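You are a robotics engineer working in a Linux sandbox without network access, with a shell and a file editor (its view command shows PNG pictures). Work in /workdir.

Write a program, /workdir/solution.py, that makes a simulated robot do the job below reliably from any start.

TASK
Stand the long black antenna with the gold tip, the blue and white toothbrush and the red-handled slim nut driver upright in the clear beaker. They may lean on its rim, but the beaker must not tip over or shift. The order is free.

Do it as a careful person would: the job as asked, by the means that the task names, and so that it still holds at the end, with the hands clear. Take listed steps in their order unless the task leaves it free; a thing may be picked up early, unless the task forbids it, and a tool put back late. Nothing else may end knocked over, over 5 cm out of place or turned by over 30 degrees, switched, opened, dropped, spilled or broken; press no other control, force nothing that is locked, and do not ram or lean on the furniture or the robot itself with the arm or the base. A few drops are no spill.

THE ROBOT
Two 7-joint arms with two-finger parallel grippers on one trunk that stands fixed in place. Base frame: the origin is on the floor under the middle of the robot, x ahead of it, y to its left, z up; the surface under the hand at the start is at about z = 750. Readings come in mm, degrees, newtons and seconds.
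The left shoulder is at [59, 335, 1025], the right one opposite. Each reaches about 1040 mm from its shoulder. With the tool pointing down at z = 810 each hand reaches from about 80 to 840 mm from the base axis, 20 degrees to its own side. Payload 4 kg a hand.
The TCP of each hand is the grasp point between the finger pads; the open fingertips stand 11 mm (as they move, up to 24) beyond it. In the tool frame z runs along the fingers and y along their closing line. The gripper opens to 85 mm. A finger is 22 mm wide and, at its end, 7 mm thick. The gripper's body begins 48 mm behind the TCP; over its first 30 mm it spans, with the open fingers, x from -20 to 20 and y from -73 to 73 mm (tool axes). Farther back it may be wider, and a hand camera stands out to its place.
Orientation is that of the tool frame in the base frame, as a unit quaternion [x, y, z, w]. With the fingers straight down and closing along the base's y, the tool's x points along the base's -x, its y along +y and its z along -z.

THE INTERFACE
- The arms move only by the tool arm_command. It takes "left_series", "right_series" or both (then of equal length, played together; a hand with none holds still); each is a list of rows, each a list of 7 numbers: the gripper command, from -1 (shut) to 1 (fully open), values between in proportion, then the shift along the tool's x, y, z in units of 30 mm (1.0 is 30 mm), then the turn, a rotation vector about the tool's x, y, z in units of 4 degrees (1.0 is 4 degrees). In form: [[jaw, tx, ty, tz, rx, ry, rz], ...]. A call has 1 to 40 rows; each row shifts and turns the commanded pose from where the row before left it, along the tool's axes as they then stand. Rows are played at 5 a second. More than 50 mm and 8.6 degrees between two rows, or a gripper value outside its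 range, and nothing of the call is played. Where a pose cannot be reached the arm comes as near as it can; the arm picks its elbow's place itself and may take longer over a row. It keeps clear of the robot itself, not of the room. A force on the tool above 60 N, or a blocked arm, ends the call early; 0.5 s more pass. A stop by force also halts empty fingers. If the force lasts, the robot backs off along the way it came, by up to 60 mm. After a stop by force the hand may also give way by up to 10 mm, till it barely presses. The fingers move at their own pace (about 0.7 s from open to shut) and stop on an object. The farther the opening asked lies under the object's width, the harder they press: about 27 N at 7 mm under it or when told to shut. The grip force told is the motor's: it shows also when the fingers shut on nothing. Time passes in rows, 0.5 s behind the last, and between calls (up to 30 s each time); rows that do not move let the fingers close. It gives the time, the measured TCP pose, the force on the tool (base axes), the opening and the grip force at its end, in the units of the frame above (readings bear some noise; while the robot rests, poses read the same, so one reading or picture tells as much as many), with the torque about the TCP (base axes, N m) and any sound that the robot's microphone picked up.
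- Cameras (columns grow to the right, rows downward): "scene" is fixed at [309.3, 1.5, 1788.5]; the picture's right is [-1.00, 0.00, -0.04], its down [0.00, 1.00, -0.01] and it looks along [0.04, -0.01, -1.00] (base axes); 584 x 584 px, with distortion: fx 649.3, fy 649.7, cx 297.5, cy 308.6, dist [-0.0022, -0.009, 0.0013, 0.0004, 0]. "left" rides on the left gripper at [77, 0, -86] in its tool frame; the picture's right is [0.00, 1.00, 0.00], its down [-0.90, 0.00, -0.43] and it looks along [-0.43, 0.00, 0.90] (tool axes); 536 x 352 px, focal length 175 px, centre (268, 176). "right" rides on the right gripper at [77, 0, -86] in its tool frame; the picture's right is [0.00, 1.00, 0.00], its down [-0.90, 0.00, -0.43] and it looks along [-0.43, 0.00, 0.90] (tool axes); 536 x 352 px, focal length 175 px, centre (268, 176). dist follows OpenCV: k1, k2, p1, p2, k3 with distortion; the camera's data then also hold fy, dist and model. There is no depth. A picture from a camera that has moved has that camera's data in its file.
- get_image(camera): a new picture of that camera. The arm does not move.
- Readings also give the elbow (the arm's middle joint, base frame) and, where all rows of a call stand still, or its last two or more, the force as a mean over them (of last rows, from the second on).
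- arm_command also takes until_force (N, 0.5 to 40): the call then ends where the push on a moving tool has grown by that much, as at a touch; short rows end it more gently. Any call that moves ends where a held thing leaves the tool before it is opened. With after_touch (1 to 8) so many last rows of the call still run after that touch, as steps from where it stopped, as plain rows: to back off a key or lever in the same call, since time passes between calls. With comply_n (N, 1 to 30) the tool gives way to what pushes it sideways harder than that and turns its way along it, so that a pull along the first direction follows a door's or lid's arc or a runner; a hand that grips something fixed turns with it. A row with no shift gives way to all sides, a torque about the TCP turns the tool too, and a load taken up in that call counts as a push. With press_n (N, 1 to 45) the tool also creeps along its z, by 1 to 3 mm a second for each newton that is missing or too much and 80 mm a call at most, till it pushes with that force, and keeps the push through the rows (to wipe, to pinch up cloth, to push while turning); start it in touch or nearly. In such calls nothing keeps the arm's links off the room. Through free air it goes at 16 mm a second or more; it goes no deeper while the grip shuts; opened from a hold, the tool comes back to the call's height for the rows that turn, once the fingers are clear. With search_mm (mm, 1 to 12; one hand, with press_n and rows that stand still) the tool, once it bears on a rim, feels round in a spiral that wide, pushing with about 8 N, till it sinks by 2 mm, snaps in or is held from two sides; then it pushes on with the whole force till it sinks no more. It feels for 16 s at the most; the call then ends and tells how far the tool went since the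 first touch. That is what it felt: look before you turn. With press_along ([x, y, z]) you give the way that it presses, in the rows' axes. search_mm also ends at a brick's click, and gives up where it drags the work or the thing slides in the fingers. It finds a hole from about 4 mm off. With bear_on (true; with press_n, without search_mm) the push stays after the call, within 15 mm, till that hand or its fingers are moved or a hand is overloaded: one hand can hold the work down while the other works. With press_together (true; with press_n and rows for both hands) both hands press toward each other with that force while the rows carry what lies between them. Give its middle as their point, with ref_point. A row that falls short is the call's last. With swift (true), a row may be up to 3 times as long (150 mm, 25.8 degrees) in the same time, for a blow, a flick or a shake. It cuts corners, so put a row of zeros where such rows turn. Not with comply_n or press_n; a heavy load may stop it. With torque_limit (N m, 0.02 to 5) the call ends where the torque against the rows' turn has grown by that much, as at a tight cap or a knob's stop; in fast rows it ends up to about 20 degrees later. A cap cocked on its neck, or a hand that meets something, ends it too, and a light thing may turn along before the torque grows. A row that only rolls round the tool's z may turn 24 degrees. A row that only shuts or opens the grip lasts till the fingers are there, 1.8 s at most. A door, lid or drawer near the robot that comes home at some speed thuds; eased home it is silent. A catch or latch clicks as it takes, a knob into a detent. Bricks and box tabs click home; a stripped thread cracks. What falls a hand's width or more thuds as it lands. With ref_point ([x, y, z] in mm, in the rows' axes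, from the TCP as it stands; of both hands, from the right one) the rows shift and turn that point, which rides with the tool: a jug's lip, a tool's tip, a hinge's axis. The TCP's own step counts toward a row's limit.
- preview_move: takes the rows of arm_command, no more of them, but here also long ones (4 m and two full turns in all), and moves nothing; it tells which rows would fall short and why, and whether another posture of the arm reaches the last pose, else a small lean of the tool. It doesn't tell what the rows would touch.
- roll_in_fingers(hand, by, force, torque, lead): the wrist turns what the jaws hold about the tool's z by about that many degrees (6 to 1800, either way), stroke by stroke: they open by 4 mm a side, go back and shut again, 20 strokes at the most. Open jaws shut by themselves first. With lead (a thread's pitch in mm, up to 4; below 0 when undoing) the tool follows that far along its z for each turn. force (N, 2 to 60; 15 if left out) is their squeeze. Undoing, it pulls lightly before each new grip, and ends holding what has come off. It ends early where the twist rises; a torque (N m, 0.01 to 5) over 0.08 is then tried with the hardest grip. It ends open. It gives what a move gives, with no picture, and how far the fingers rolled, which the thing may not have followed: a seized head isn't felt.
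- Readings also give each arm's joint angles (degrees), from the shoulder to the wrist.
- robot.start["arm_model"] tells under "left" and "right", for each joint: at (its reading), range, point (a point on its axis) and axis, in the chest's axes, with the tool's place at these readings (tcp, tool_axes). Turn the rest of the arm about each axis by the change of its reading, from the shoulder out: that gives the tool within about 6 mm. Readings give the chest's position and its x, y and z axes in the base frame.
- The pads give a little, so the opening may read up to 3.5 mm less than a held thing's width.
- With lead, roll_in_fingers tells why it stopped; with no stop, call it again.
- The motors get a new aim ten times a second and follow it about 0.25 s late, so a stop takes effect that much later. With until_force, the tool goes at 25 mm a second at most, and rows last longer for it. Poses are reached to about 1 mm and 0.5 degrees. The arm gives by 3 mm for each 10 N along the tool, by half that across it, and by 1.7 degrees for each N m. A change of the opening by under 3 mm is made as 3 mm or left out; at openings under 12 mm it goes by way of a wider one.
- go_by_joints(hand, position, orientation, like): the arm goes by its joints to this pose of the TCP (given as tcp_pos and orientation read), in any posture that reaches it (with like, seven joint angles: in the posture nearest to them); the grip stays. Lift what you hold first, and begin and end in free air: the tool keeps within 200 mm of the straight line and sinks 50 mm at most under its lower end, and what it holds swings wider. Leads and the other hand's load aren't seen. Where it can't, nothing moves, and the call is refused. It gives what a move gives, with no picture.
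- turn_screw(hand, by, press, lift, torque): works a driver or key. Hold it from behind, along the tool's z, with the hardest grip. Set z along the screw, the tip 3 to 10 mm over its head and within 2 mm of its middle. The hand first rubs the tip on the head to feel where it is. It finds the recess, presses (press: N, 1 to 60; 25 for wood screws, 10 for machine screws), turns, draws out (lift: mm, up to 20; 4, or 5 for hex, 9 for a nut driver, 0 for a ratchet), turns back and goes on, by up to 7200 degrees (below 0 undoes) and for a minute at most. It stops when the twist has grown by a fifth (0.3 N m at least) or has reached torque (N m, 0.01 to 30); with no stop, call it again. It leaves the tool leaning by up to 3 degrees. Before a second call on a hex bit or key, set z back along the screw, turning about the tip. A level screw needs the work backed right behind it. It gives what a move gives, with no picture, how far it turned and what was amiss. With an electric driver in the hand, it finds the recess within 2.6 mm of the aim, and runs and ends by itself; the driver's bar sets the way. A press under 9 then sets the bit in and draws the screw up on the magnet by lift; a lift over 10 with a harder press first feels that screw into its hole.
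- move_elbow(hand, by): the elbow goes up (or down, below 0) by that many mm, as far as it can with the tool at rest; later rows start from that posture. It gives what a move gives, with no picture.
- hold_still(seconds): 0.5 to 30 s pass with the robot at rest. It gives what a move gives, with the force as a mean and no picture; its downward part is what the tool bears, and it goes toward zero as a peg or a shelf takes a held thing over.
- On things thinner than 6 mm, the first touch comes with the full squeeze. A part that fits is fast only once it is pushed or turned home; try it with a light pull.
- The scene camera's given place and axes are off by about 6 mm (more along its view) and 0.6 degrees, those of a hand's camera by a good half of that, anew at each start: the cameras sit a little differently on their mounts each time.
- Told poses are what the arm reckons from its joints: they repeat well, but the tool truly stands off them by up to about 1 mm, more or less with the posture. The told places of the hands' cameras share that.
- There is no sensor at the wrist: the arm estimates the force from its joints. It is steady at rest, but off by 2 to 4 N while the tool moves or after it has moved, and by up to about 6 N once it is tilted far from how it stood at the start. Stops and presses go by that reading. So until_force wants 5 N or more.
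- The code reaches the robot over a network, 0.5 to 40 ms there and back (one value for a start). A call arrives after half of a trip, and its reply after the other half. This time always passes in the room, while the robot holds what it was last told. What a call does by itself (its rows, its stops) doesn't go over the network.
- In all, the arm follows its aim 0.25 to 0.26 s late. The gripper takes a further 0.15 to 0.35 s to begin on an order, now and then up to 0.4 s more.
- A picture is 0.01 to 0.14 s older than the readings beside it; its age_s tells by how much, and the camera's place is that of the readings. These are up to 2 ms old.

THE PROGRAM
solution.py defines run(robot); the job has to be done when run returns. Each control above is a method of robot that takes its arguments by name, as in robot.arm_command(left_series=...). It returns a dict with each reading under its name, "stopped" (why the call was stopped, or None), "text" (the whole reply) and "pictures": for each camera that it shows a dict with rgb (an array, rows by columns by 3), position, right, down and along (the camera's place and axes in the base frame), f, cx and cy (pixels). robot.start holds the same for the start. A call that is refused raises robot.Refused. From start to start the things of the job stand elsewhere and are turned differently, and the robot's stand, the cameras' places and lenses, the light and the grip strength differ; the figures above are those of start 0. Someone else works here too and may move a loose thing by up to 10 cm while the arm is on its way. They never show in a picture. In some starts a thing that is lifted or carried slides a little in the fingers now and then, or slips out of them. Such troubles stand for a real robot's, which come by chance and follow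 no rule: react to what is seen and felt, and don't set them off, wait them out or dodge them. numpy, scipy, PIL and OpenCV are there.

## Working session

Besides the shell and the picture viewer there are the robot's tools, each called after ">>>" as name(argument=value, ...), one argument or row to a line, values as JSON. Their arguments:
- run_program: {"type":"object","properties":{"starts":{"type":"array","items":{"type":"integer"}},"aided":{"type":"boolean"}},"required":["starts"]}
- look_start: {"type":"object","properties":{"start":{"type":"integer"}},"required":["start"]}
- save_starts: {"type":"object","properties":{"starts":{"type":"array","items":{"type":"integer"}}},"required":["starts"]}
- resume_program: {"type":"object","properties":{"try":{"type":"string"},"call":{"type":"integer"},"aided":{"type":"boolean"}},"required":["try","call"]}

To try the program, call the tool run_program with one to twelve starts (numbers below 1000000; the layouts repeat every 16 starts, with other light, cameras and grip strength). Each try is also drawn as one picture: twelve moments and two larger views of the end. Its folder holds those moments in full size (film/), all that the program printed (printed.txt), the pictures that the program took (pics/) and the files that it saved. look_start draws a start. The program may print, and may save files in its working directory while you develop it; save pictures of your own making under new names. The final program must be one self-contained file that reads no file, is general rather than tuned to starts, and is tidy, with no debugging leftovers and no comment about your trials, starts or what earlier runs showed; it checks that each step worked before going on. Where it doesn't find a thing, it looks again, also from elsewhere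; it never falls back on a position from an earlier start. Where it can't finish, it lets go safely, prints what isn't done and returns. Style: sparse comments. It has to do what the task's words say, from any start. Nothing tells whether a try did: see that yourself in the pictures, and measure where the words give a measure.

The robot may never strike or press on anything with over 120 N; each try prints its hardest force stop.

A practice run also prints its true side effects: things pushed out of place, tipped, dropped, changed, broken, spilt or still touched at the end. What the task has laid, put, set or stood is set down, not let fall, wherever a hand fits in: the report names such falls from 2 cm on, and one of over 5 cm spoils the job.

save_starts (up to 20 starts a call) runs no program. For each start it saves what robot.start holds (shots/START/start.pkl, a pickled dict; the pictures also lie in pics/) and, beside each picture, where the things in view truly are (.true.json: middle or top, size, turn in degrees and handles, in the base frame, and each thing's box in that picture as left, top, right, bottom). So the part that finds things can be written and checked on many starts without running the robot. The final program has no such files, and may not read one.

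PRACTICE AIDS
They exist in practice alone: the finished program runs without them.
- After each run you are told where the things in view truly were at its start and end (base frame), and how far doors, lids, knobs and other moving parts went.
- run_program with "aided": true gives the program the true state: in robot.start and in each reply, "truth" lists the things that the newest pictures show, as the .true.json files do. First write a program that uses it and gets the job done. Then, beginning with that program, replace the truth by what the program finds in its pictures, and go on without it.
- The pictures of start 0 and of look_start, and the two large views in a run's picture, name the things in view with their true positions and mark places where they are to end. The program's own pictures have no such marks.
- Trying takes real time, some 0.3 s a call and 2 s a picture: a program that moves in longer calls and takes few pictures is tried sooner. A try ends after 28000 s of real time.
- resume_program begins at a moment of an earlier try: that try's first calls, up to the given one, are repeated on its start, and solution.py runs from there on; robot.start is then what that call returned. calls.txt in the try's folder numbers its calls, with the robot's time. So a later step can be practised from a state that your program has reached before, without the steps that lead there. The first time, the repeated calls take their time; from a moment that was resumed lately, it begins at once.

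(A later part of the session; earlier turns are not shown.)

```bash
cd /workdir && cat dev/p4_motion.py dev/p5_plan.py
```

```text
# ---------------------------------------------------------------- moving

class Trouble(Exception):
    pass


class Body:
    """The two arms: readings, straight moves and free moves round obstacles."""

    CRUISE = TABLE + 80
    MAST = np.array([(-50, 0, z, 60) for z in range(800, 1700, 60)], float)

    def __init__(self, robot):
        self.robot, self.reading = robot, robot.start
        self.arms = {h: Arm(robot.start, h) for h in HANDS}
        self.opening = {h: 85.0 for h in HANDS}
        self.load = {h: np.zeros((0, 4)) for h in HANDS}
        self.rng = np.random.default_rng(1)

    def tool(self, hand):
        R = Rotation.from_quat(self.reading[hand + "_orientation"]).as_matrix()
        return pose(R, self.reading[hand + "_tcp_pos"])

    def joints(self, hand):
        return rad(self.reading[hand + "_joint angles"])

    def width(self, hand):
        return self.reading[hand + "_grip_width"]

    def hand_spheres(self, hand):
        return np.vstack([gripper_spheres(np.clip(self.width(hand), 0, 85)), self.load[hand]])

    def spheres(self, hand, q=None):
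        return np.vstack(self.arms[hand].spheres(self.joints(hand) if q is None else q, self.hand_spheres(hand)))

    def play(self, hand, poses, openings=None, **options):
        rows, last = [], self.tool(hand)
        if openings is None:
            openings = [self.opening[hand]] * len(poses)
        for T, opening in zip(poses, openings):
            step = inverse(last) @ T
            rows.append([float(v) for v in (opening / 42.5 - 1, *step[:3, 3] / 30,
                                            *np.degrees(rotvec(step[:3, :3])) / 4)])
            last = T
        self.reading = self.robot.arm_command(**{hand + "_series": rows}, **options)
        self.opening[hand] = openings[-1]
        return self.reading["stopped"]

    def line(self, hand, goal, step=20.0, swing=5.0, about=(0, 0, 0), **options):
        """Straight move of the tool's point `about`, eased at both ends; tells why it stopped early, if it did."""
        pivot = pose(np.eye(3), about)
        A, B = self.tool(hand) @ pivot, goal @ pivot
        angle = np.degrees(norm(rotvec(A[:3, :3].T @ B[:3, :3])))
        n = int(np.clip(np.ceil(1.3 * max(norm(B[:3, 3] - A[:3, 3]) / step, angle / swing)), 1, 38))
        t = np.arange(1, n + 1) / n
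        t = 0.5 * t + 0.5 * (3 - 2 * t) * t * t
        return self.play(hand, list(between(A, B, t) @ inverse(pivot)) + [goal], **options)

    def miss(self, hand, goal):
        error = inverse(self.tool(hand)) @ goal
        return norm(error[:3, 3]) + 100 * norm(rotvec(error[:3, :3]))

    def grip(self, hand, *openings):
        self.play(hand, [self.tool(hand)] * len(openings), openings)

    def rest(self, seconds):
        self.reading = self.robot.hold_still(seconds=seconds)

    def room(self, hand, q, things, other, hand_spheres, floor=CRUISE):
        """Clearance in mm, beyond the safety margins, of postures q."""
        arm = self.arms[hand]
        links, tool = arm.spheres(q, hand_spheres)
        both = np.concatenate([links, tool], -2)
        x, y, z, r = np.moveaxis(both, -1, 0)
        low = np.concatenate([np.full(links.shape[-2], max(floor, TABLE + 35)), np.full(len(hand_spheres), floor)])
        bounds = np.minimum.reduce([z - r - low - np.clip(-y - 600, 0, 150), x - r + 200, 1050 - x, 900 - np.abs(y)])
        column = np.array([(*arm.point[0, :2], z, 55) for z in range(780, 1060, 50)])
        own = norm(tool[..., None, :3] - links[..., None, :5, :3], axis=-1) - tool[..., None, 3] - 58
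        return np.minimum.reduce([bounds.min(-1), gaps(both, np.vstack([other, self.MAST])) - 30, gaps(both, things),
                                  gaps(both[..., 10:, :], column) - 25, own.min((-1, -2)) - 25])

    def other(self, hand, q=None):
        name = OTHER[hand]
        column = [(*self.arms[name].point[0, :2], z, 55) for z in range(780, 1060, 50)]
        return np.vstack([self.spheres(name, q), column])

    def choose(self, hand, paths, cost, things, shape, other, extra=None, since=None, stay=False):
        """The cheapest of the paths (n, m, 4, 4) as (cost, index, joints along it), or None.

        A path is entered from free air in any posture, or with `stay` in the posture `since`."""
        if not len(paths):
            return None
        arm = self.arms[hand]
        since = self.joints(hand) if since is None else since
        if stay:
            Q = np.broadcast_to(since, (len(paths), 7))
            Q = np.stack([Q, arm.refine(Q, paths[:, -1], 6)[0]], 1)[:, None]
        else:
            Q = np.stack([arm.postures(paths[:, k]) for k in (0, -1)], 2)
        total = arm.strain(Q).max(-1) + cost[:, None] + 0.12 * norm(Q[:, :, 0] - since, axis=-1)
        total += np.maximum(0, np.abs(Q[:, :, 1] - Q[:, :, 0]).max(-1) - 0.6) * 4
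        order = np.argsort(total, axis=None)[:1200]
        order = order[np.isfinite(total.flat[order])]
        best = None
        for chunk in np.array_split(order, len(order) // 60 + 1):
            if not len(chunk) or (best and best[0] <= total.flat[chunk[0]]):
                break
            i, j = np.unravel_index(chunk, total.shape)
            q, track, score = Q[i, j, 0], [], total[i, j]
            for k in range(paths.shape[1]):
                q, error = arm.refine(q, paths[i, k])
                airborne = k == 0 and not stay
                room = self.room(hand, q, things if airborne else things[:0], other, shape, self.CRUISE * airborne)
                score = np.where((error < 0.2) & (room > 2) & (arm.margin(q) > rad(4)), score, np.inf)
                track.append(q)
            if extra:
                score = score + extra(i, q)
            k = np.argmin(score)
            if np.isfinite(score[k]) and (not best or score[k] < best[0]):
                best = score[k], i[k], np.array(track)[:, k]
        return best

    def route(self, hand, goal, things):
        """Joint waypoints to the goal, through a random roadmap where the direct way is barred."""
        arm, start = self.arms[hand], self.joints(hand)
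        other, shape = self.other(hand), self.hand_spheres(hand)
        ends = self.room(hand, np.array([start, goal]), things, other, shape)
        weight = np.array([1.5, 1.5, 1.2, 1.2, 0.8, 0.8, 0.5])

        def free(a, b):
            q = np.linspace(a, b, int(norm((b - a) * weight) / 0.03) + 3)
            near = np.stack([norm((q - end) * weight, axis=1) for end in (start, goal)], 1)
            need = np.minimum(12, (np.minimum(ends, 12) - 1 + 60 * near).min(1))
            return all((self.room(hand, q[k::4], things, other, shape) >= need[k::4]).all()
                       for k in (2, 0, 1, 3) if k < len(q))

        if free(start, goal):
            return [goal]
        for spread in (0.2, 0.45, 0.8):
            t = np.clip(self.rng.uniform(-0.15, 1.15, (500, 1)), 0, 1)
            nodes = start + t * (goal - start) + self.rng.normal(0, spread, (500, 7)) * self.rng.uniform(0.3, 1, (500, 1))
            nodes = nodes[arm.margin(nodes) > rad(5)]
            nodes = nodes[self.room(hand, nodes, things, other, shape) > 20][:150]
            nodes = np.vstack([start, goal, nodes])
            tips = arm.fk(nodes)[:, :3, 3]
            cost = norm((nodes[:, None] - nodes) * weight, axis=-1) + norm(tips[:, None] - tips, axis=-1) / 300 + 0.1
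            checked = set()
            for _ in range(250):
                length, before = dijkstra(cost, indices=0, return_predecessors=True)
                if not np.isfinite(length[1]):
                    break
                path = [1]
                while path[0] != 0:
                    path.insert(0, before[path[0]])
                for a, b in zip(path, path[1:]):
                    if (a, b) not in checked and not free(nodes[a], nodes[b]):
                        cost[a, b] = cost[b, a] = 0
                        cost[[a, b]] *= 1.01
                        break
                    checked.add((a, b))
                else:
                    return list(nodes[path[1:]])
        raise Trouble(f"no free way for the {hand} arm")

    def travel(self, hand, goal, things, keep_on=lambda: True):
        arm = self.arms[hand]
        for waypoint in self.route(hand, goal, things):
            start = self.joints(hand)
            legs = int(np.ceil(np.abs((waypoint - start) * [1.3, 1.3, 1.3, 1.3, 1, 1, 0.6]).max() / rad(40) + 1e-6))
            for q in np.linspace(start, waypoint, legs + 1)[1:]:
                T = arm.fk(q)
                try:
                    self.reading = self.robot.go_by_joints(
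                        hand=hand, position=T[:3, 3].tolist(), like=np.degrees(q).tolist(),
                        orientation=Rotation.from_matrix(T[:3, :3]).as_quat().tolist())
                except self.robot.Refused as why:
                    raise Trouble(f"the {hand} arm's move was refused: {why}")
                if self.reading["stopped"] or self.miss(hand, T) > 15:
                    raise Trouble(f"the {hand} arm stopped on its way: {self.reading['stopped']}")
                if not keep_on():
                    return


# ---------------------------------------------------------------- planning

LIFT = 95.0
SPREAD = 24.0
RELEASE = 14.0
RETREAT = 75.0
HOVER = 3.0
CAMERA = np.array([77.0, 0, -86])


def beaker_spheres(beaker):
    ring = heading(rad(np.arange(0, 360, 18)))
    walls = [(*(r * d + z * UP), size) for r, z, size in ((30, 66, 5.5), (23, 50, 12), (19, 16, 13)) for d in ring]
    return place_spheres(beaker, np.array(walls + [(0, 0, 36, 32)]))


def grown(spheres, by):
    return spheres + (0, 0, 0, by)


def short_of(gap, wanted, scale):
    return (np.maximum(0, wanted - gap) / scale) ** 2


def standing_pose(item, foot, lean, way, roll):
    """In the beaker's frame: foot on the floor, leaning toward the heading `way`; at roll 0 the bend points that way."""
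    u = heading(way)
    axis = u * np.sin(lean)[..., None] + UP * np.cos(lean)[..., None]
    R = frame(axis, u)[..., [2, 0, 1]] @ turn(EX, roll)
    s = item.spheres[0, 0]
    height = FLOOR_Z + s * (np.cos(lean) + np.sin(lean))
    return pose(R, np.concatenate([foot, height[..., None]], -1) - axis * s)


def wall_gap(item, T):
    s = np.arange(4, 104, 3.0)
    centre, (wide, tall) = place(T, item.centre(s)), item.radii(s).T
    k = dot(unit(centre * (1, 1, 0)), T[..., None, :3, 1]) ** 2
    gap = np.interp(centre[..., 2], (FLOOR_Z, RIM_Z), (FLOOR_RADIUS, RIM_INNER)) - norm(centre[..., :2], axis=-1)
    above = centre[..., 2] - RIM_Z
    gap = np.where(above > 0, np.hypot(np.maximum(gap, 0), above), gap)
    return (gap - np.sqrt(wide ** 2 * k + tall ** 2 * (1 - k))).min(-1)


def lean_to_rim(item, foot, way, roll, gap):
    lean = np.full(np.shape(way), rad(24))
    for step in rad(24) / 2 ** np.arange(1, 8):
        lean = lean + np.where(wall_gap(item, standing_pose(item, foot, lean, way, roll)) > gap, step, -step)
    return lean


def item_track(item, foot, way, roll, entry):
    """The item's poses in the beaker's frame: above the rim, on the way down, and leaning just short of the rim."""
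    lean = np.full(len(way), item.lean) if item.flat_foot else lean_to_rim(item, foot, way, roll, 1.0)
    inside = standing_pose(item, foot, lean * entry, way, roll)
    down = [shifted(inside, inside[..., :3, 0] * d) for d in (88, 66, 46, 26, 6)]
    return np.stack(down + [shifted(standing_pose(item, foot, lean, way, roll), HOVER * UP)], 1), lean


def track_cost(item, track, lean, inside):
    wall = wall_gap(item, track[:, 1:5]).min(1)
    beside = gaps(place_spheres(track, item.spheres), inside).min(1)
    cost = short_of(wall, 6.5, 2.5) + short_of(beside, 4, 3) + ((lean - item.lean) / rad(4.5)) ** 2
    return np.where((wall > 2.5) & (beside > -3), cost, np.inf)


def free_slots(item, inside):
    """For each heading, the best foot place and entry slant among the things that are in the beaker already."""
    ways = rad(np.arange(0, 360, 15))
    way, out, aside, entry = combos(ways, np.arange(-12, 19, 2.0), [-16, -8, 0, 8, 16], [0.15, 0.5, 0.85])
    keep = np.hypot(out, aside) < FLOOR_RADIUS - item.radii(5).min() - 2.5
    way, out, aside, entry = way[keep], out[keep], aside[keep], entry[keep]
    foot = (heading(way) * out[:, None] + heading(way + np.pi / 2) * aside[:, None])[:, :2]
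    track, lean = item_track(item, foot, way, np.full(len(way), 0 if item.curved else np.pi / 2), entry)
    own = (aside / 9) ** 2 + item.flat_foot * ((out - 12) / 3) ** 2
    cost = track_cost(item, track, lean, inside) + own
    best = np.argmin(cost.reshape(len(ways), -1), 1) + np.arange(len(ways)) * (len(way) // len(ways))
    best = best[np.isfinite(cost[best])]
    return foot[best], way[best], entry[best], own[best]


def grasp_pose(item, T, s, tilt, side):
    """Fingertips on the table astride the item, the tool tilted toward the item's foot."""
    toward = -(T[:3, :3] @ item.tangent(s))
    R = frame(toward * np.sin(tilt) - UP * np.cos(tilt), side * toward)
    tip = fingertip(8.0)
    p = place(T, item.centre([s]))[0] - R @ (0, 0, tip - item.rest)
    return pose(R, (p[0], p[1], TABLE + tip * np.cos(tilt) + 11 * np.sin(tilt)))


def camera_poses(target, elevations, distances):
    """Tool poses that show the target clear of the fingers, with each one's elevation and distance."""
    azimuth, elevation, distance, roll = combos(rad(np.arange(0, 360, 15)), rad(elevations), distances,
                                                rad(np.arange(0, 360, 30)))
    view = -heading(azimuth) * np.cos(elevation)[:, None] - UP * np.sin(elevation)[:, None]
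    R = frame(view, heading(azimuth)) @ turn(UP, roll)
    sight = unit((-0.12, 0, 1))
    R = R @ frame(sight, EX).T
    return pose(R, target - apply(R, CAMERA + distance[:, None] * sight)), elevation, distance


Plan = namedtuple("Plan", "cost hand settings joints track")


class World:
    """What is known of the table, and the plans that follow from it."""

    def __init__(self, body):
        self.body = body
        self.beaker, self.lying, self.standing, self.tried = None, {}, {}, []
        self.bearings = {}
        self.cells = table_grid(10, 0, (220, 1100, -950, 950))
        self.bare = np.zeros(self.cells.shape[:2], bool)
        self.parked = {hand: self.side_posture(hand) for hand in HANDS}

    def note_bare(self, view):
        wood, seen = view.on_plane(view.wood, self.cells)
        self.bare |= seen & (wood > 0.5)

    def bareness(self, points):
        index = np.round((points[..., :2] - self.cells[0, 0, :2]) / 10).astype(int)
        i, j = np.moveaxis(np.clip(index, 0, np.array(self.bare.shape) - 1), -1, 0)
        return self.bare[i, j] & (i == index[..., 0]) & (j == index[..., 1])

    def clutter(self):
        """Spheres over every part of the table that has not been seen bare, apart from the job's own things."""
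        taken = cv2.morphologyEx((~self.bare).astype(np.uint8), cv2.MORPH_OPEN, np.ones((2, 2), np.uint8))
        cells = self.cells[1::3, 1::3][cv2.dilate(taken, np.ones((2, 2), np.uint8))[1::3, 1::3] > 0]
        own = np.vstack([self.obstacles(), self.flat_things()]) * (1, 1, 0, 1) + (0, 0, TABLE, 0)
        cells = np.column_stack([cells + 42 * UP, np.full(len(cells), 28.0)])
        return cells[gaps(cells[:, None] - (0, 0, 42, 28), own) > 18]

    def upright_things(self):
        return np.vstack([np.zeros((0, 4))] + [place_spheres(self.beaker @ T, i.spheres) for i, T in self.standing.items()])

    def flat_things(self, but=None):
        return np.vstack([np.zeros((0, 4))] + [place_spheres(T, i.spheres) for i, T in self.lying.items() if i is not but])

    def obstacles(self, margin=0.0):
        if self.beaker is None:
            return np.zeros((0, 4))
        return grown(np.vstack([beaker_spheres(self.beaker), self.upright_things()]), margin)

    def side_posture(self, hand):
        """A posture with the hand raised at the arm's own side."""
        arm = self.body.arms[hand]
        poses = pose(frame(-UP, heading(rad(np.arange(0, 360, 30)))), (290, arm.side * 610, TABLE + 300))
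        options = arm.postures(poses).reshape(-1, 7)
        return options[np.argmin(arm.strain(options) + 0.1 * np.abs(options[:, [4, 6]]).sum(1))]

    def beside_parked(self, hand):
        return self.body.other(hand, self.parked[OTHER[hand]])

    def clutter_cost(self, hand, shape, clutter):
        def cost(_, q):
            spheres = np.concatenate(self.body.arms[hand].spheres(q, shape[8:]), -2)
            return np.minimum(short_of(gaps(spheres, clutter), 12, 15), 6)
        return cost

    def grasps(self, item, hand):
        """Ways for this hand to take the lying item, best first: (cost, grasp pose, its settings, joints)."""
        T, other, found = self.lying[item], self.beside_parked(hand), []
        shape = gripper_spheres(2 * item.radii(item.holds[0])[0] + SPREAD)
        solid, flat, clutter = self.obstacles(), self.flat_things(item), self.clutter()
        for settings in zip(*combos(item.holds, rad(item.tilts), [1, -1])):
            G = grasp_pose(item, T, *settings)
            path = shifted(G, np.linspace(LIFT, 0, 6)[:, None] * UP)
            gap = min(gaps(place_spheres(path, shape), solid).min(), gaps(place_spheres(G, shape), flat) + 2)
            if gap < 2:
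                continue
            cost = short_of(gap, 14, 6) + abs(settings[0] - item.best_hold) / 40 + settings[1] / rad(20)
            cost += 0.7 * self.tried.count((item, hand, settings))
            choice = self.body.choose(hand, path[None, [0, 3, 5]], np.array([cost]), solid[:0], shape, other,
                                      self.clutter_cost(hand, shape, clutter), self.parked[hand])
            if choice:
                found.append((choice[0], G, settings, choice[2]))
        return sorted(found, key=lambda g: g[0])

    def slots(self, item):
        foot, way, entry, cost = free_slots(item, place_spheres(inverse(self.beaker), self.upright_things()))
        if item in self.bearings:
            cost = cost + np.minimum((wrap(way - self.bearings[item]) / rad(35)) ** 2, 3)
        return foot, way, entry, cost

    def arrange(self):
        """Settles which way the toothbrush is to lean, so that the other two can stand behind its foot."""
        plan = self.plan(BRUSH)
        if plan:
            along, _, toward_hand = plan.track[-1, :3, :3].T
            way, side = np.arctan2(along[1], along[0]), np.sign(np.cross(toward_hand, along)[2])
            self.bearings = {DRIVER: way + side * rad(130), ANTENNA: way - side * rad(145)}

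    def insertion(self, item, hand, hold, slots, since, other, near=None):
        """The best way into the beaker for an item that sits in the hand at `hold`: (cost, item track, joints)."""
        k, roll = combos(np.arange(len(slots[0])), rad(np.arange(0, 360, 15)))
        if not len(k):
            return None
        foot, way, entry, cost = (a[k] for a in slots)
        track, lean = item_track(item, foot, way, roll, entry)
        upright = self.upright_things()
        cost = cost + track_cost(item, track, lean, place_spheres(inverse(self.beaker), upright))
        cost += 1.2 * (1 - np.cos(roll)) if item.curved else item.flatness * np.cos(roll) ** 2
        track = self.beaker @ track
        for other_item, T in self.lying.items():
            if other_item is not item:
                shape = place_spheres(grasp_pose(other_item, T, other_item.best_hold, 0, 1), gripper_spheres(35))
                cost += 0.5 * np.minimum(short_of(gaps(place_spheres(track[:, -1], item.spheres), shape), 35, 15), 6)
        tools = track @ inverse(hold)
        width = 2 * item.radii(item.best_hold)[0]
        shut, open_ = gripper_spheres(width), gripper_spheres(width + RELEASE)
        away = tools[:, -1:] @ pose(np.eye(3), -UP * np.linspace(0, RETREAT, 4)[:, None])
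        solid = self.obstacles()
        gap = np.minimum(gaps(place_spheres(tools, shut), solid).min(1), gaps(place_spheres(away, open_), solid).min(1))
        low = (place_spheres(away, open_) @ (0, 0, 1, -1)).min((1, 2)) - TABLE
        cost += short_of(gap, 20, 7) + short_of(low, 50, 25)
        wait = shifted(tools[:, 0], -70 * unit(tools[:, 0, :3, 2] * (1, 1, 0)) + 15 * UP)
        keep = np.isfinite(cost) & (gap > 5) & (low > 18)
        if near is not None:
            keep &= norm(rotvec(tr(near[:3, :3]) @ tools[:, 0, :3, :3]), axis=-1) < rad(30)
            wait = np.broadcast_to(near, wait.shape)
        paths = np.stack([wait, tools[:, 0], tools[:, 4], away[:, -1], tools[:, 5]], 1)[keep]
        shape = np.vstack([shut, place_spheres(hold, item.spheres[::2])])
        choice = self.body.choose(hand, paths, cost[keep], solid, shape, other,
                                  self.clutter_cost(hand, shut, self.clutter()), since, near is not None)
        return choice and (choice[0], track[keep][choice[1]], choice[2])

    def plan(self, item, hands=HANDS):
        """The best hand and grasp for which there is also a way into the beaker."""
        slots, best = self.slots(item), None
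        options = sorted(((*g, hand) for hand in hands for g in self.grasps(item, hand)), key=lambda g: g[0])
        for cost, G, settings, joints, hand in options:
            if best and cost + 0.5 > best.cost:
                break
            way = self.insertion(item, hand, inverse(G) @ self.lying[item], slots, joints[0], self.beside_parked(hand))
            if way and (not best or cost + way[0] < best.cost):
                best = Plan(cost + way[0], hand, settings, joints[0], way[1])
        return best

    def lookout(self, hand, target, elevations, distances, other=None, eye_cost=None):
        """Joints that point the hand's camera at the target, or None."""
        poses, elevation, distance = camera_poses(target, elevations, distances)
        cost = np.abs(np.degrees(elevation) - elevations[0]) / 25 + np.abs(distance - distances[0]) / 60
        if eye_cost:
            cost = cost + eye_cost(place(poses, CAMERA[None])[:, 0])
        other = self.body.other(hand) if other is None else other
        shape, solid = gripper_spheres(85), self.obstacles(25)
        spheres = place_spheres(poses, shape)
        keep = (gaps(spheres, other) > 40) & (gaps(spheres, solid) > 5) & np.isfinite(cost)
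        keep &= (spheres @ (0, 0, 1, -1)).min(1) > Body.CRUISE + 5
        choice = self.body.choose(hand, poses[keep, None], cost[keep], solid, shape, grown(other, 10))
        return choice and choice[2][0]

    def sight_cost(self, points, hidden):
        """For camera places: how much of the points is behind the spheres, or has no bare table behind it."""
        def cost(eyes):
            eyes, index = np.unique(eyes.round(1), axis=0, return_inverse=True)
            rays = points - eyes[:, None]
            t = np.linspace(0.1, 0.95, 12)[:, None]
            probes = np.concatenate([eyes[:, None, None] + rays[:, :, None] * t, np.zeros(rays.shape[:2] + t.shape)], -1)
            covered = gaps(probes, hidden) < 3
            behind = eyes[:, None] + rays * (TABLE - eyes[:, None, 2:]) / np.minimum(rays[..., 2:], -1)
            return (5 * covered.mean(1) + 2.5 * (1 - self.bareness(behind).mean(1)))[index.ravel()]
        return cost
```

```bash
cd /workdir && cat dev/p6_job.py dev/z_log.py
```

```text
# ---------------------------------------------------------------- the job

class Job:
    SWEEP = [(400, -80), (400, 220), (400, -380), (650, 200), (650, -150), (450, 480), (620, -480)]

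    def __init__(self, robot):
        self.robot, self.body = robot, Body(robot)
        self.world = World(self.body)
        self.mounts = {camera: np.eye(4) for camera in HANDS + ("scene",)}
        self.finger_views = {hand: [] for hand in HANDS}
        self.held = None

    # Looking

    def look(self, camera, picture=None):
        body, hidden = self.body, []
        picture = picture or self.robot.get_image(camera=camera)["pictures"][camera]
        for hand in HANDS:
            links, gripper = body.arms[hand].spheres(body.joints(hand), gripper_spheres(min(body.width(hand), 85)))
            hidden += [gripper] if hand == camera else [links, gripper]
        view = View(picture, np.vstack(hidden), self.mounts[camera])
        if camera in HANDS and body.width(camera) > 84 and len(self.finger_views[camera]) < 8:
            self.finger_views[camera].append(view)
            mount, sharpness = fit_mount(self.finger_views[camera], body.tool(camera))
            if sharpness > 0.6:
                self.mounts[camera], view.pose = mount, view.told @ mount
        self.world.note_bare(view)
        return view

    def travel(self, hand, q, keep_on=lambda: True):
        self.body.travel(hand, q, self.world.obstacles(12), keep_on)

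    def park(self, hand):
        if np.abs(self.body.joints(hand) - self.world.parked[hand]).max() > rad(5):
            self.travel(hand, self.world.parked[hand])

    def nearer_first(self, target):
        return sorted(HANDS, key=lambda hand: -self.body.arms[hand].side * target[1])

    def inspect(self, target, elevations=(90, 70, 55), distances=(215, 270, 340), hands=None, eye_cost=None):
        for hand in hands or self.nearer_first(target):
            q = self.world.lookout(hand, target, elevations, distances, self.world.beside_parked(hand), eye_cost)
            if q is not None:
                self.park(OTHER[hand])
                self.travel(hand, q)
                return self.look(hand)
        return None

    def overviews(self, views):
        if views:
            yield views
        for hand in HANDS:
            self.park(hand)
        yield [self.look(camera) for camera in self.mounts]
        for x, y in self.SWEEP:
            view = self.inspect(np.array([x, y, TABLE]), distances=(330, 280, 380))
            if view:
                yield [view]

    def recognise(self, view, thing, near=None):
        """The thing's pose if this close view shows it beyond doubt."""
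        guesses = [T for _, T in search(view, thing)] if near is None else [refit([view], thing, near, 4)]
        rating, T = max((rated([view], thing.edges, T) for T in guesses), key=lambda f: f[0])
        return T if rating > thing.clear[0] and evenness(view, thing, T) > thing.clear[1] else None

    def locate(self, thing, views=()):
        dismissed = []
        for group in self.overviews(views):
            for rating, T in leads(group, thing)[:3]:
                place_ = thing.middle(T)
                if rating < thing.clear[0] / 2 or any(norm(place_ - p) < 30 for p in dismissed):
                    continue
                for _ in range(2):
                    view = self.inspect(place_)
                    T = view and self.recognise(view, thing)
                    if T is None:
                        break
                    if norm(thing.middle(T) - place_) < 60:
                        return T, view
                    place_ = thing.middle(T)
                dismissed.append(place_)
        raise Trouble(f"the {thing.name} was not found")

    def find_beaker(self, views=()):
        world = self.world
        world.beaker, top = self.locate(BEAKER, views)
        sides = [self.inspect(BEAKER.middle(world.beaker), (55, 70), hands=[hand]) for hand in HANDS]
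        world.beaker = fit_beaker([top] + [view for view in sides if view], world.beaker)

    # Taking an item

    def holding(self):
        item, hand, _, _ = self.held
        return 2 < self.body.width(hand) < 2 * item.radii(np.arange(item.length)).max() + 3

    def let_go(self, opening=85.0):
        hand = self.held[1]
        self.body.grip(hand, opening)
        self.held, self.body.load[hand] = None, np.zeros((0, 4))

    def rise(self, hand, height=LIFT + 25):
        T = self.body.tool(hand)
        if T[2, 3] < TABLE + height - 5:
            self.body.line(hand, shifted(T, (TABLE + height - T[2, 3]) * UP))

    def pick(self, item, hand, settings, q):
        """Takes the item; False where it is not where it was, or the fingers come up without it."""
        body, world = self.body, self.world
        self.park(OTHER[hand])
        self.travel(hand, q)
        opening = 2 * item.radii(settings[0])[0] + SPREAD
        for height, tolerance in ((35, 15), (10, 6)):
            view, expected = self.look(hand), world.lying[item]
            T = self.recognise(view, item, expected)
            if T is None or norm(place(T, item.spheres[:, :3]) - place(expected, item.spheres[:, :3]), axis=1).max() > tolerance:
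                del world.lying[item]
                self.rise(hand)
                body.grip(hand, 85)
                world.lying[item] = self.locate(item, [self.look(hand)])[0]
                return False
            world.lying[item] = T
            G = grasp_pose(item, T, *settings)
            if body.opening[hand] != opening:
                body.grip(hand, opening)
            if body.line(hand, shifted(G, height * UP), step=15) or body.miss(hand, shifted(G, height * UP)) > 4:
                raise Trouble(f"the {hand} hand did not get down to the {item.name}")
        if body.line(hand, shifted(G, -1.5 * UP), step=1.5, until_force=6):
            body.line(hand, shifted(body.tool(hand), 0.5 * UP))
        body.grip(hand, 0)
        G = body.tool(hand)
        hold = inverse(G) @ T
        hold = shifted(hold, -EY * place(hold, item.centre([settings[0]]))[0, 1])
        self.held = item, hand, hold, G
        body.load[hand] = grown(place_spheres(hold, item.spheres[::2]), 3)
        del world.lying[item]
        if self.holding():
            body.line(hand, shifted(G, 15 * UP), step=6)
            self.rise(hand)
        if not self.holding():
            self.let_go(opening)
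            self.rise(hand)
            body.grip(hand, 85)
        return self.held is not None

    def put_back(self):
        item, hand, hold, G = self.held
        body, world = self.body, self.world
        if self.holding():
            path = shifted(G, np.array([[LIFT + 20], [0]]) * UP)
            choice = body.choose(hand, path[None], np.zeros(1), world.obstacles(), body.hand_spheres(hand)[:-len(body.load[hand])], world.beside_parked(hand))
            if choice:
                self.park(OTHER[hand])
                self.travel(hand, choice[2][0])
                body.line(hand, shifted(G, UP), step=5, until_force=15)
        self.let_go(body.width(hand) + SPREAD)
        self.rise(hand)
        body.grip(hand, 85)

    # Standing it in the beaker

    def watch(self, item, hand, hold, track, joints):
        """Brings the free hand's camera to where it sees the held item and the beaker from the side."""
        body, world = self.body, self.world
        holder = np.vstack([body.other(OTHER[hand], q) for q in joints])
        tools = np.array([body.tool(hand), track[-1] @ inverse(hold)])
        points = place(tools @ hold, item.spheres[::3, :3]).reshape(-1, 3)
        hidden = np.vstack([place_spheres(tools, gripper_spheres(8)[8:]).reshape(-1, 4), world.upright_things()])
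        sight = world.sight_cost(points, hidden)
        target = points.mean(0) - 25 * UP

        def cost(eyes):
            return sight(eyes) + 3 * (1 - np.abs(unit((eyes - target) * (1, 1, 0)) @ tools[1, :3, 1]))

        q = world.lookout(OTHER[hand], target, (42, 30, 55), (270, 320, 380), holder, cost)
        if q is not None:
            self.travel(OTHER[hand], q)

    def check_hold(self):
        """Looks at the held item and the beaker with both hands' cameras and updates where they are."""
        item, hand, hold, G = self.held
        body, world = self.body, self.world
        views = [self.look(OTHER[hand])]
        pivot = place(inverse(hold), np.array([[0, 0, fingertip(8.0) - item.rest]]))[0] * EX
        pivot = item.centre(pivot[0])
        rating, T = fit_held(views, item, body.tool(hand) @ hold, pivot)
        if rating < 0.8 * item.clear[0]:
            rating, T = fit_held(views, item, body.tool(hand) @ hold, pivot, wide=True)
        if rating > rated(views, item.edges, body.tool(hand) @ hold)[0] + 0.04:
            hold = inverse(body.tool(hand)) @ T
        self.held = item, hand, hold, G
        body.load[hand] = grown(place_spheres(hold, item.spheres[::2]), 3)
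        beaker = fit_beaker(views, world.beaker, 2)
        if quality(views, BEAKER.edges, beaker)[0] > 0.25:
            world.beaker = beaker_pose((beaker[:2, 3] + world.beaker[:2, 3]) / 2)
        return hold

    def insert(self):
        """Stands the held item in the beaker; False where it left the fingers before."""
        item, hand, hold, _ = self.held
        body, world = self.body, self.world
        slots = world.slots(item)
        for _ in range(3):
            way = world.insertion(item, hand, hold, slots, body.joints(hand), world.beside_parked(hand))
            if not way:
                break
            self.park(OTHER[hand])
            self.travel(hand, way[2][0], self.holding)
            if not self.holding():
                return False
            self.watch(item, hand, hold, *way[1:])
            if not self.holding():
                return False
            hold = self.check_hold()
            way = world.insertion(item, hand, hold, slots, body.joints(hand), body.other(hand), body.tool(hand))
            if way:
                break
        if not way:
            raise Trouble(f"no way into the beaker for the {item.name}")
        track = inverse(world.beaker) @ way[1]
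        for stage, step in ((0, 20), (2, 12), (4, 8), (5, 2)):
            if stage in (4, 5):
                hold = self.check_hold()
            goal = world.beaker @ track[stage] @ inverse(hold)
            stopped = body.line(hand, goal, step, step / 2 + 0.5, hold[:3, 3])
            if not self.holding():
                return False
            if stopped:
                raise Trouble(f"the {item.name} met something: {stopped}")
        self.check_hold()
        width = body.width(hand)
        body.grip(hand, width + 4, width + 9, width + RELEASE)
        self.held, body.load[hand] = None, np.zeros((0, 4))
        world.standing[item] = shifted(track[5], -2 * UP)
        body.line(hand, body.tool(hand) @ pose(np.eye(3), -50 * UP), step=8)
        body.grip(hand, 85)
        self.check_beaker([self.look(camera) for camera in HANDS])
        return True

    def check_beaker(self, views):
        world = self.world
        world.beaker = fit_beaker(views, world.beaker, 2)
        for item, T in list(world.standing.items()):
            rating, T = fit_standing(views, item, world.beaker, T)
            if rating < item.clear[0]:
                rating, T = max((rating, T), fit_standing(views, item, world.beaker), key=lambda f: f[0])
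            world.standing[item] = T

    def stand(self, item):
        world = self.world
        if item not in world.lying:
            world.lying[item] = self.locate(item)[0]
        plan = world.plan(item)
        if not plan:
            raise Trouble(f"no way to take the {item.name}")
        if self.pick(item, *plan[1:]) and not self.insert():
            self.let_go()

    def work(self):
        world = self.world
        views = [self.look(camera, self.robot.start["pictures"][camera]) for camera in self.mounts]
        self.find_beaker(views)
        for item in ITEMS:
            world.lying[item] = self.locate(item, views)[0]
        for item in ITEMS:
            for _ in range(5):
                if item not in world.standing:
                    self.stand(item)
        for hand in HANDS:
            self.park(hand)


def run(robot):
    Job(robot).work()


# ---- dev logging
import time as _time, pickle as _pickle, traceback as _tb, functools as _ft
np.set_printoptions(precision=1, suppress=True, linewidth=170)
_S = dict(clock=0, truth={}, n=0, rec=[])
_TN = {'nut driver': 'nut driver', 'toothbrush': 'toothbrush', 'antenna': 'long antenna', 'beaker': 'beaker'}
_WATCH = False
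_F = open('log.txt', 'w')
def _p(*a): print(f"[{_S['clock']:4.0f}]", *a, file=_F, flush=True)
def _tru(name):
    t = _S['truth'].get(_TN[name])
    return '' if not t else f"TRUE{[int(v) for v in t['centre']]} y{t['yaw']:.0f} t{t['tilt']} z{int(t['foot_top_z'][0])}"
class _R:
    def __init__(s, r):
        s.r, s.start, s.Refused = r, r.start, r.Refused
        for t in r.start.get('truth') or []: _S['truth'][t['name']] = t
    def __getattr__(s, n):
        f = getattr(s.r, n)
        def g(**k):
            r = f(**k); _S['n'] += 1
            _S['clock'] = r.get('clock', _S['clock'])
            for t in r.get('truth') or []: _S['truth'][t['name']] = t
            if r.get('stopped') or r.get('sound'): _p('  STOP', _S['n'], n, r.get('stopped'), '|', r.get('sound'))
            extra = [l for l in r['text'].split('\n') if ':' not in l[:24] and l.strip() and 'joints allow' not in l]
            if extra and n != 'get_image': _p('  TEXT', _S['n'], extra)
            if n == 'get_image': r['pictures'][k['camera']]['n'] = _S['n']
            elif _WATCH and 'truth' in r and 'job' in _S and (_S['job'].world.standing or _S['job'].held):
                j = _S['job']; tr_ = {t['name']: t for t in s.r.get_image(camera='scene')['truth']}; _S['n'] += 1
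                for name in [i.name for i in j.world.standing] + ['beaker']:
                    t = tr_.get(_TN[name]); old = _S.setdefault('seen', {}).get(name)
                    if t:
                        if old and norm(np.subtract(t['centre'], old[0])) > 2.5: _p('  MOVED', name, old, '->', t['centre'], '#', _S['n'] - 1, n, k.get('hand') or [x for x in k if 'series' in x])
                        _S['seen'][name] = (t['centre'], _S['n'] - 1)
            return r
        return g
def _wrap(owner, name, show):
    f = getattr(owner, name) if owner else globals()[name]
    @_ft.wraps(f)
    def g(*a, **k):
        t = _time.process_time(); r = f(*a, **k)
        m = show(r, *a, **k)
        if m is not None: _p(name, m, f"({_time.process_time() - t:.1f}s #{_S['n']})")
        return r
    setattr(owner, name, g) if owner else globals().__setitem__(name, g)
def _rec(tag, views, things):
    _S['rec'].append((tag, _S['n'], [(v.picture.get('n', 0), v.picture, v.pose, np.packbits(v.visible)) for v in views], [(t.name, T) for t, T in things]))
def _desc(item, T):
    ax = T[:3, 0]
    return f"foot{T[:3,3]} lean{np.degrees(np.arccos(ax[2])):.1f}@{np.degrees(np.arctan2(ax[1],ax[0])):.0f}"
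def _s_recog(r, job, view, thing, near=None):
    if r is None:
        _rec('norecog', [view], [] if near is None else [(thing, near)]); return f"{thing.name} NONE {_tru(thing.name)}"
    _rec('recog', [view], [(thing, r)])
    return f"{thing.name} {thing.middle(r)} yaw{np.degrees(np.arctan2(r[1,0],r[0,0])):.0f} q{rated([view],thing.edges,r)[0]:.2f} e{evenness(view,thing,r):.2f} {_tru(thing.name)}"
def _s_held(r, views, item, T, pivot, wide=False):
    d = inverse(T) @ r[1]; _rec('held', views, [(item, r[1]), (BEAKER, _S['job'].world.beaker)])
    return f"{item.name} wide={wide} q{r[0]:.2f} {rated(views,item.edges,T)[0]:.2f} d{place(d,pivot[None])[0]-pivot} r{np.degrees(rotvec(d[:3,:3]))} mid{item.middle(r[1])} {_desc(item, r[1])} {_tru(item.name)}"
def _s_stand(r, views, item, beaker, guess=None):
    _rec('stand', views, [(item, beaker @ r[1]), (BEAKER, beaker)])
    return f"{item.name} global={guess is None} q{r[0]:.2f} mid{item.middle(beaker@r[1])} {_desc(item, r[1])} {_tru(item.name)}"
_wrap(Job, 'recognise', _s_recog)
_wrap(None, 'fit_held', _s_held)
_wrap(None, 'fit_standing', _s_stand)
_wrap(Job, 'check_hold', lambda r, j: f"beaker {j.world.beaker[:2,3]} w{j.body.width(j.held[1])} {_tru('beaker')}")
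_wrap(Job, 'check_beaker', lambda r, j, *a: f"beaker {j.world.beaker[:2,3]} {_tru('beaker')}")
_wrap(Job, 'find_beaker', lambda r, j, *a: f"beaker {j.world.beaker[:2,3]} {_tru('beaker')} mounts {[j.mounts[h][:3,3] for h in HANDS]}")
_wrap(Job, 'pick', lambda r, j, it, h, *a: f"{it.name} {r} w{j.body.width(h)}" + (f" z{j.held[3][2,3]-TABLE:.1f}" if j.held else ''))
_wrap(Job, 'insert', lambda r, j: f"{r}")
_wrap(World, 'plan', lambda r, w, it, *a: f"{it.name} {r and (round(float(r[0]),1), r[1], int(r[2][0]), round(np.degrees(r[2][1])), int(r[2][2]))}")
_wrap(World, 'insertion', lambda r, w, it, h, hold, sl, since, other, near=None: None if not _S['job'].held else f"near={near is not None} " + (f"{r[0]:.1f} {_desc(it, inverse(w.beaker)@r[1][-1])}" if r else 'NONE'))
_run = run
_init = Job.__init__
def _i(s, r): _S['job'] = s; _init(s, r)
Job.__init__ = _i
def run(robot):
    try: _run(_R(robot))
    except Exception as e: _p(_tb.format_exc()); print('CRASH', repr(e))
    _p('end calls', _S['n'], 'cpu', round(_time.process_time()))
    _pickle.dump(_S['rec'], open('rec.pkl', 'wb'))
```

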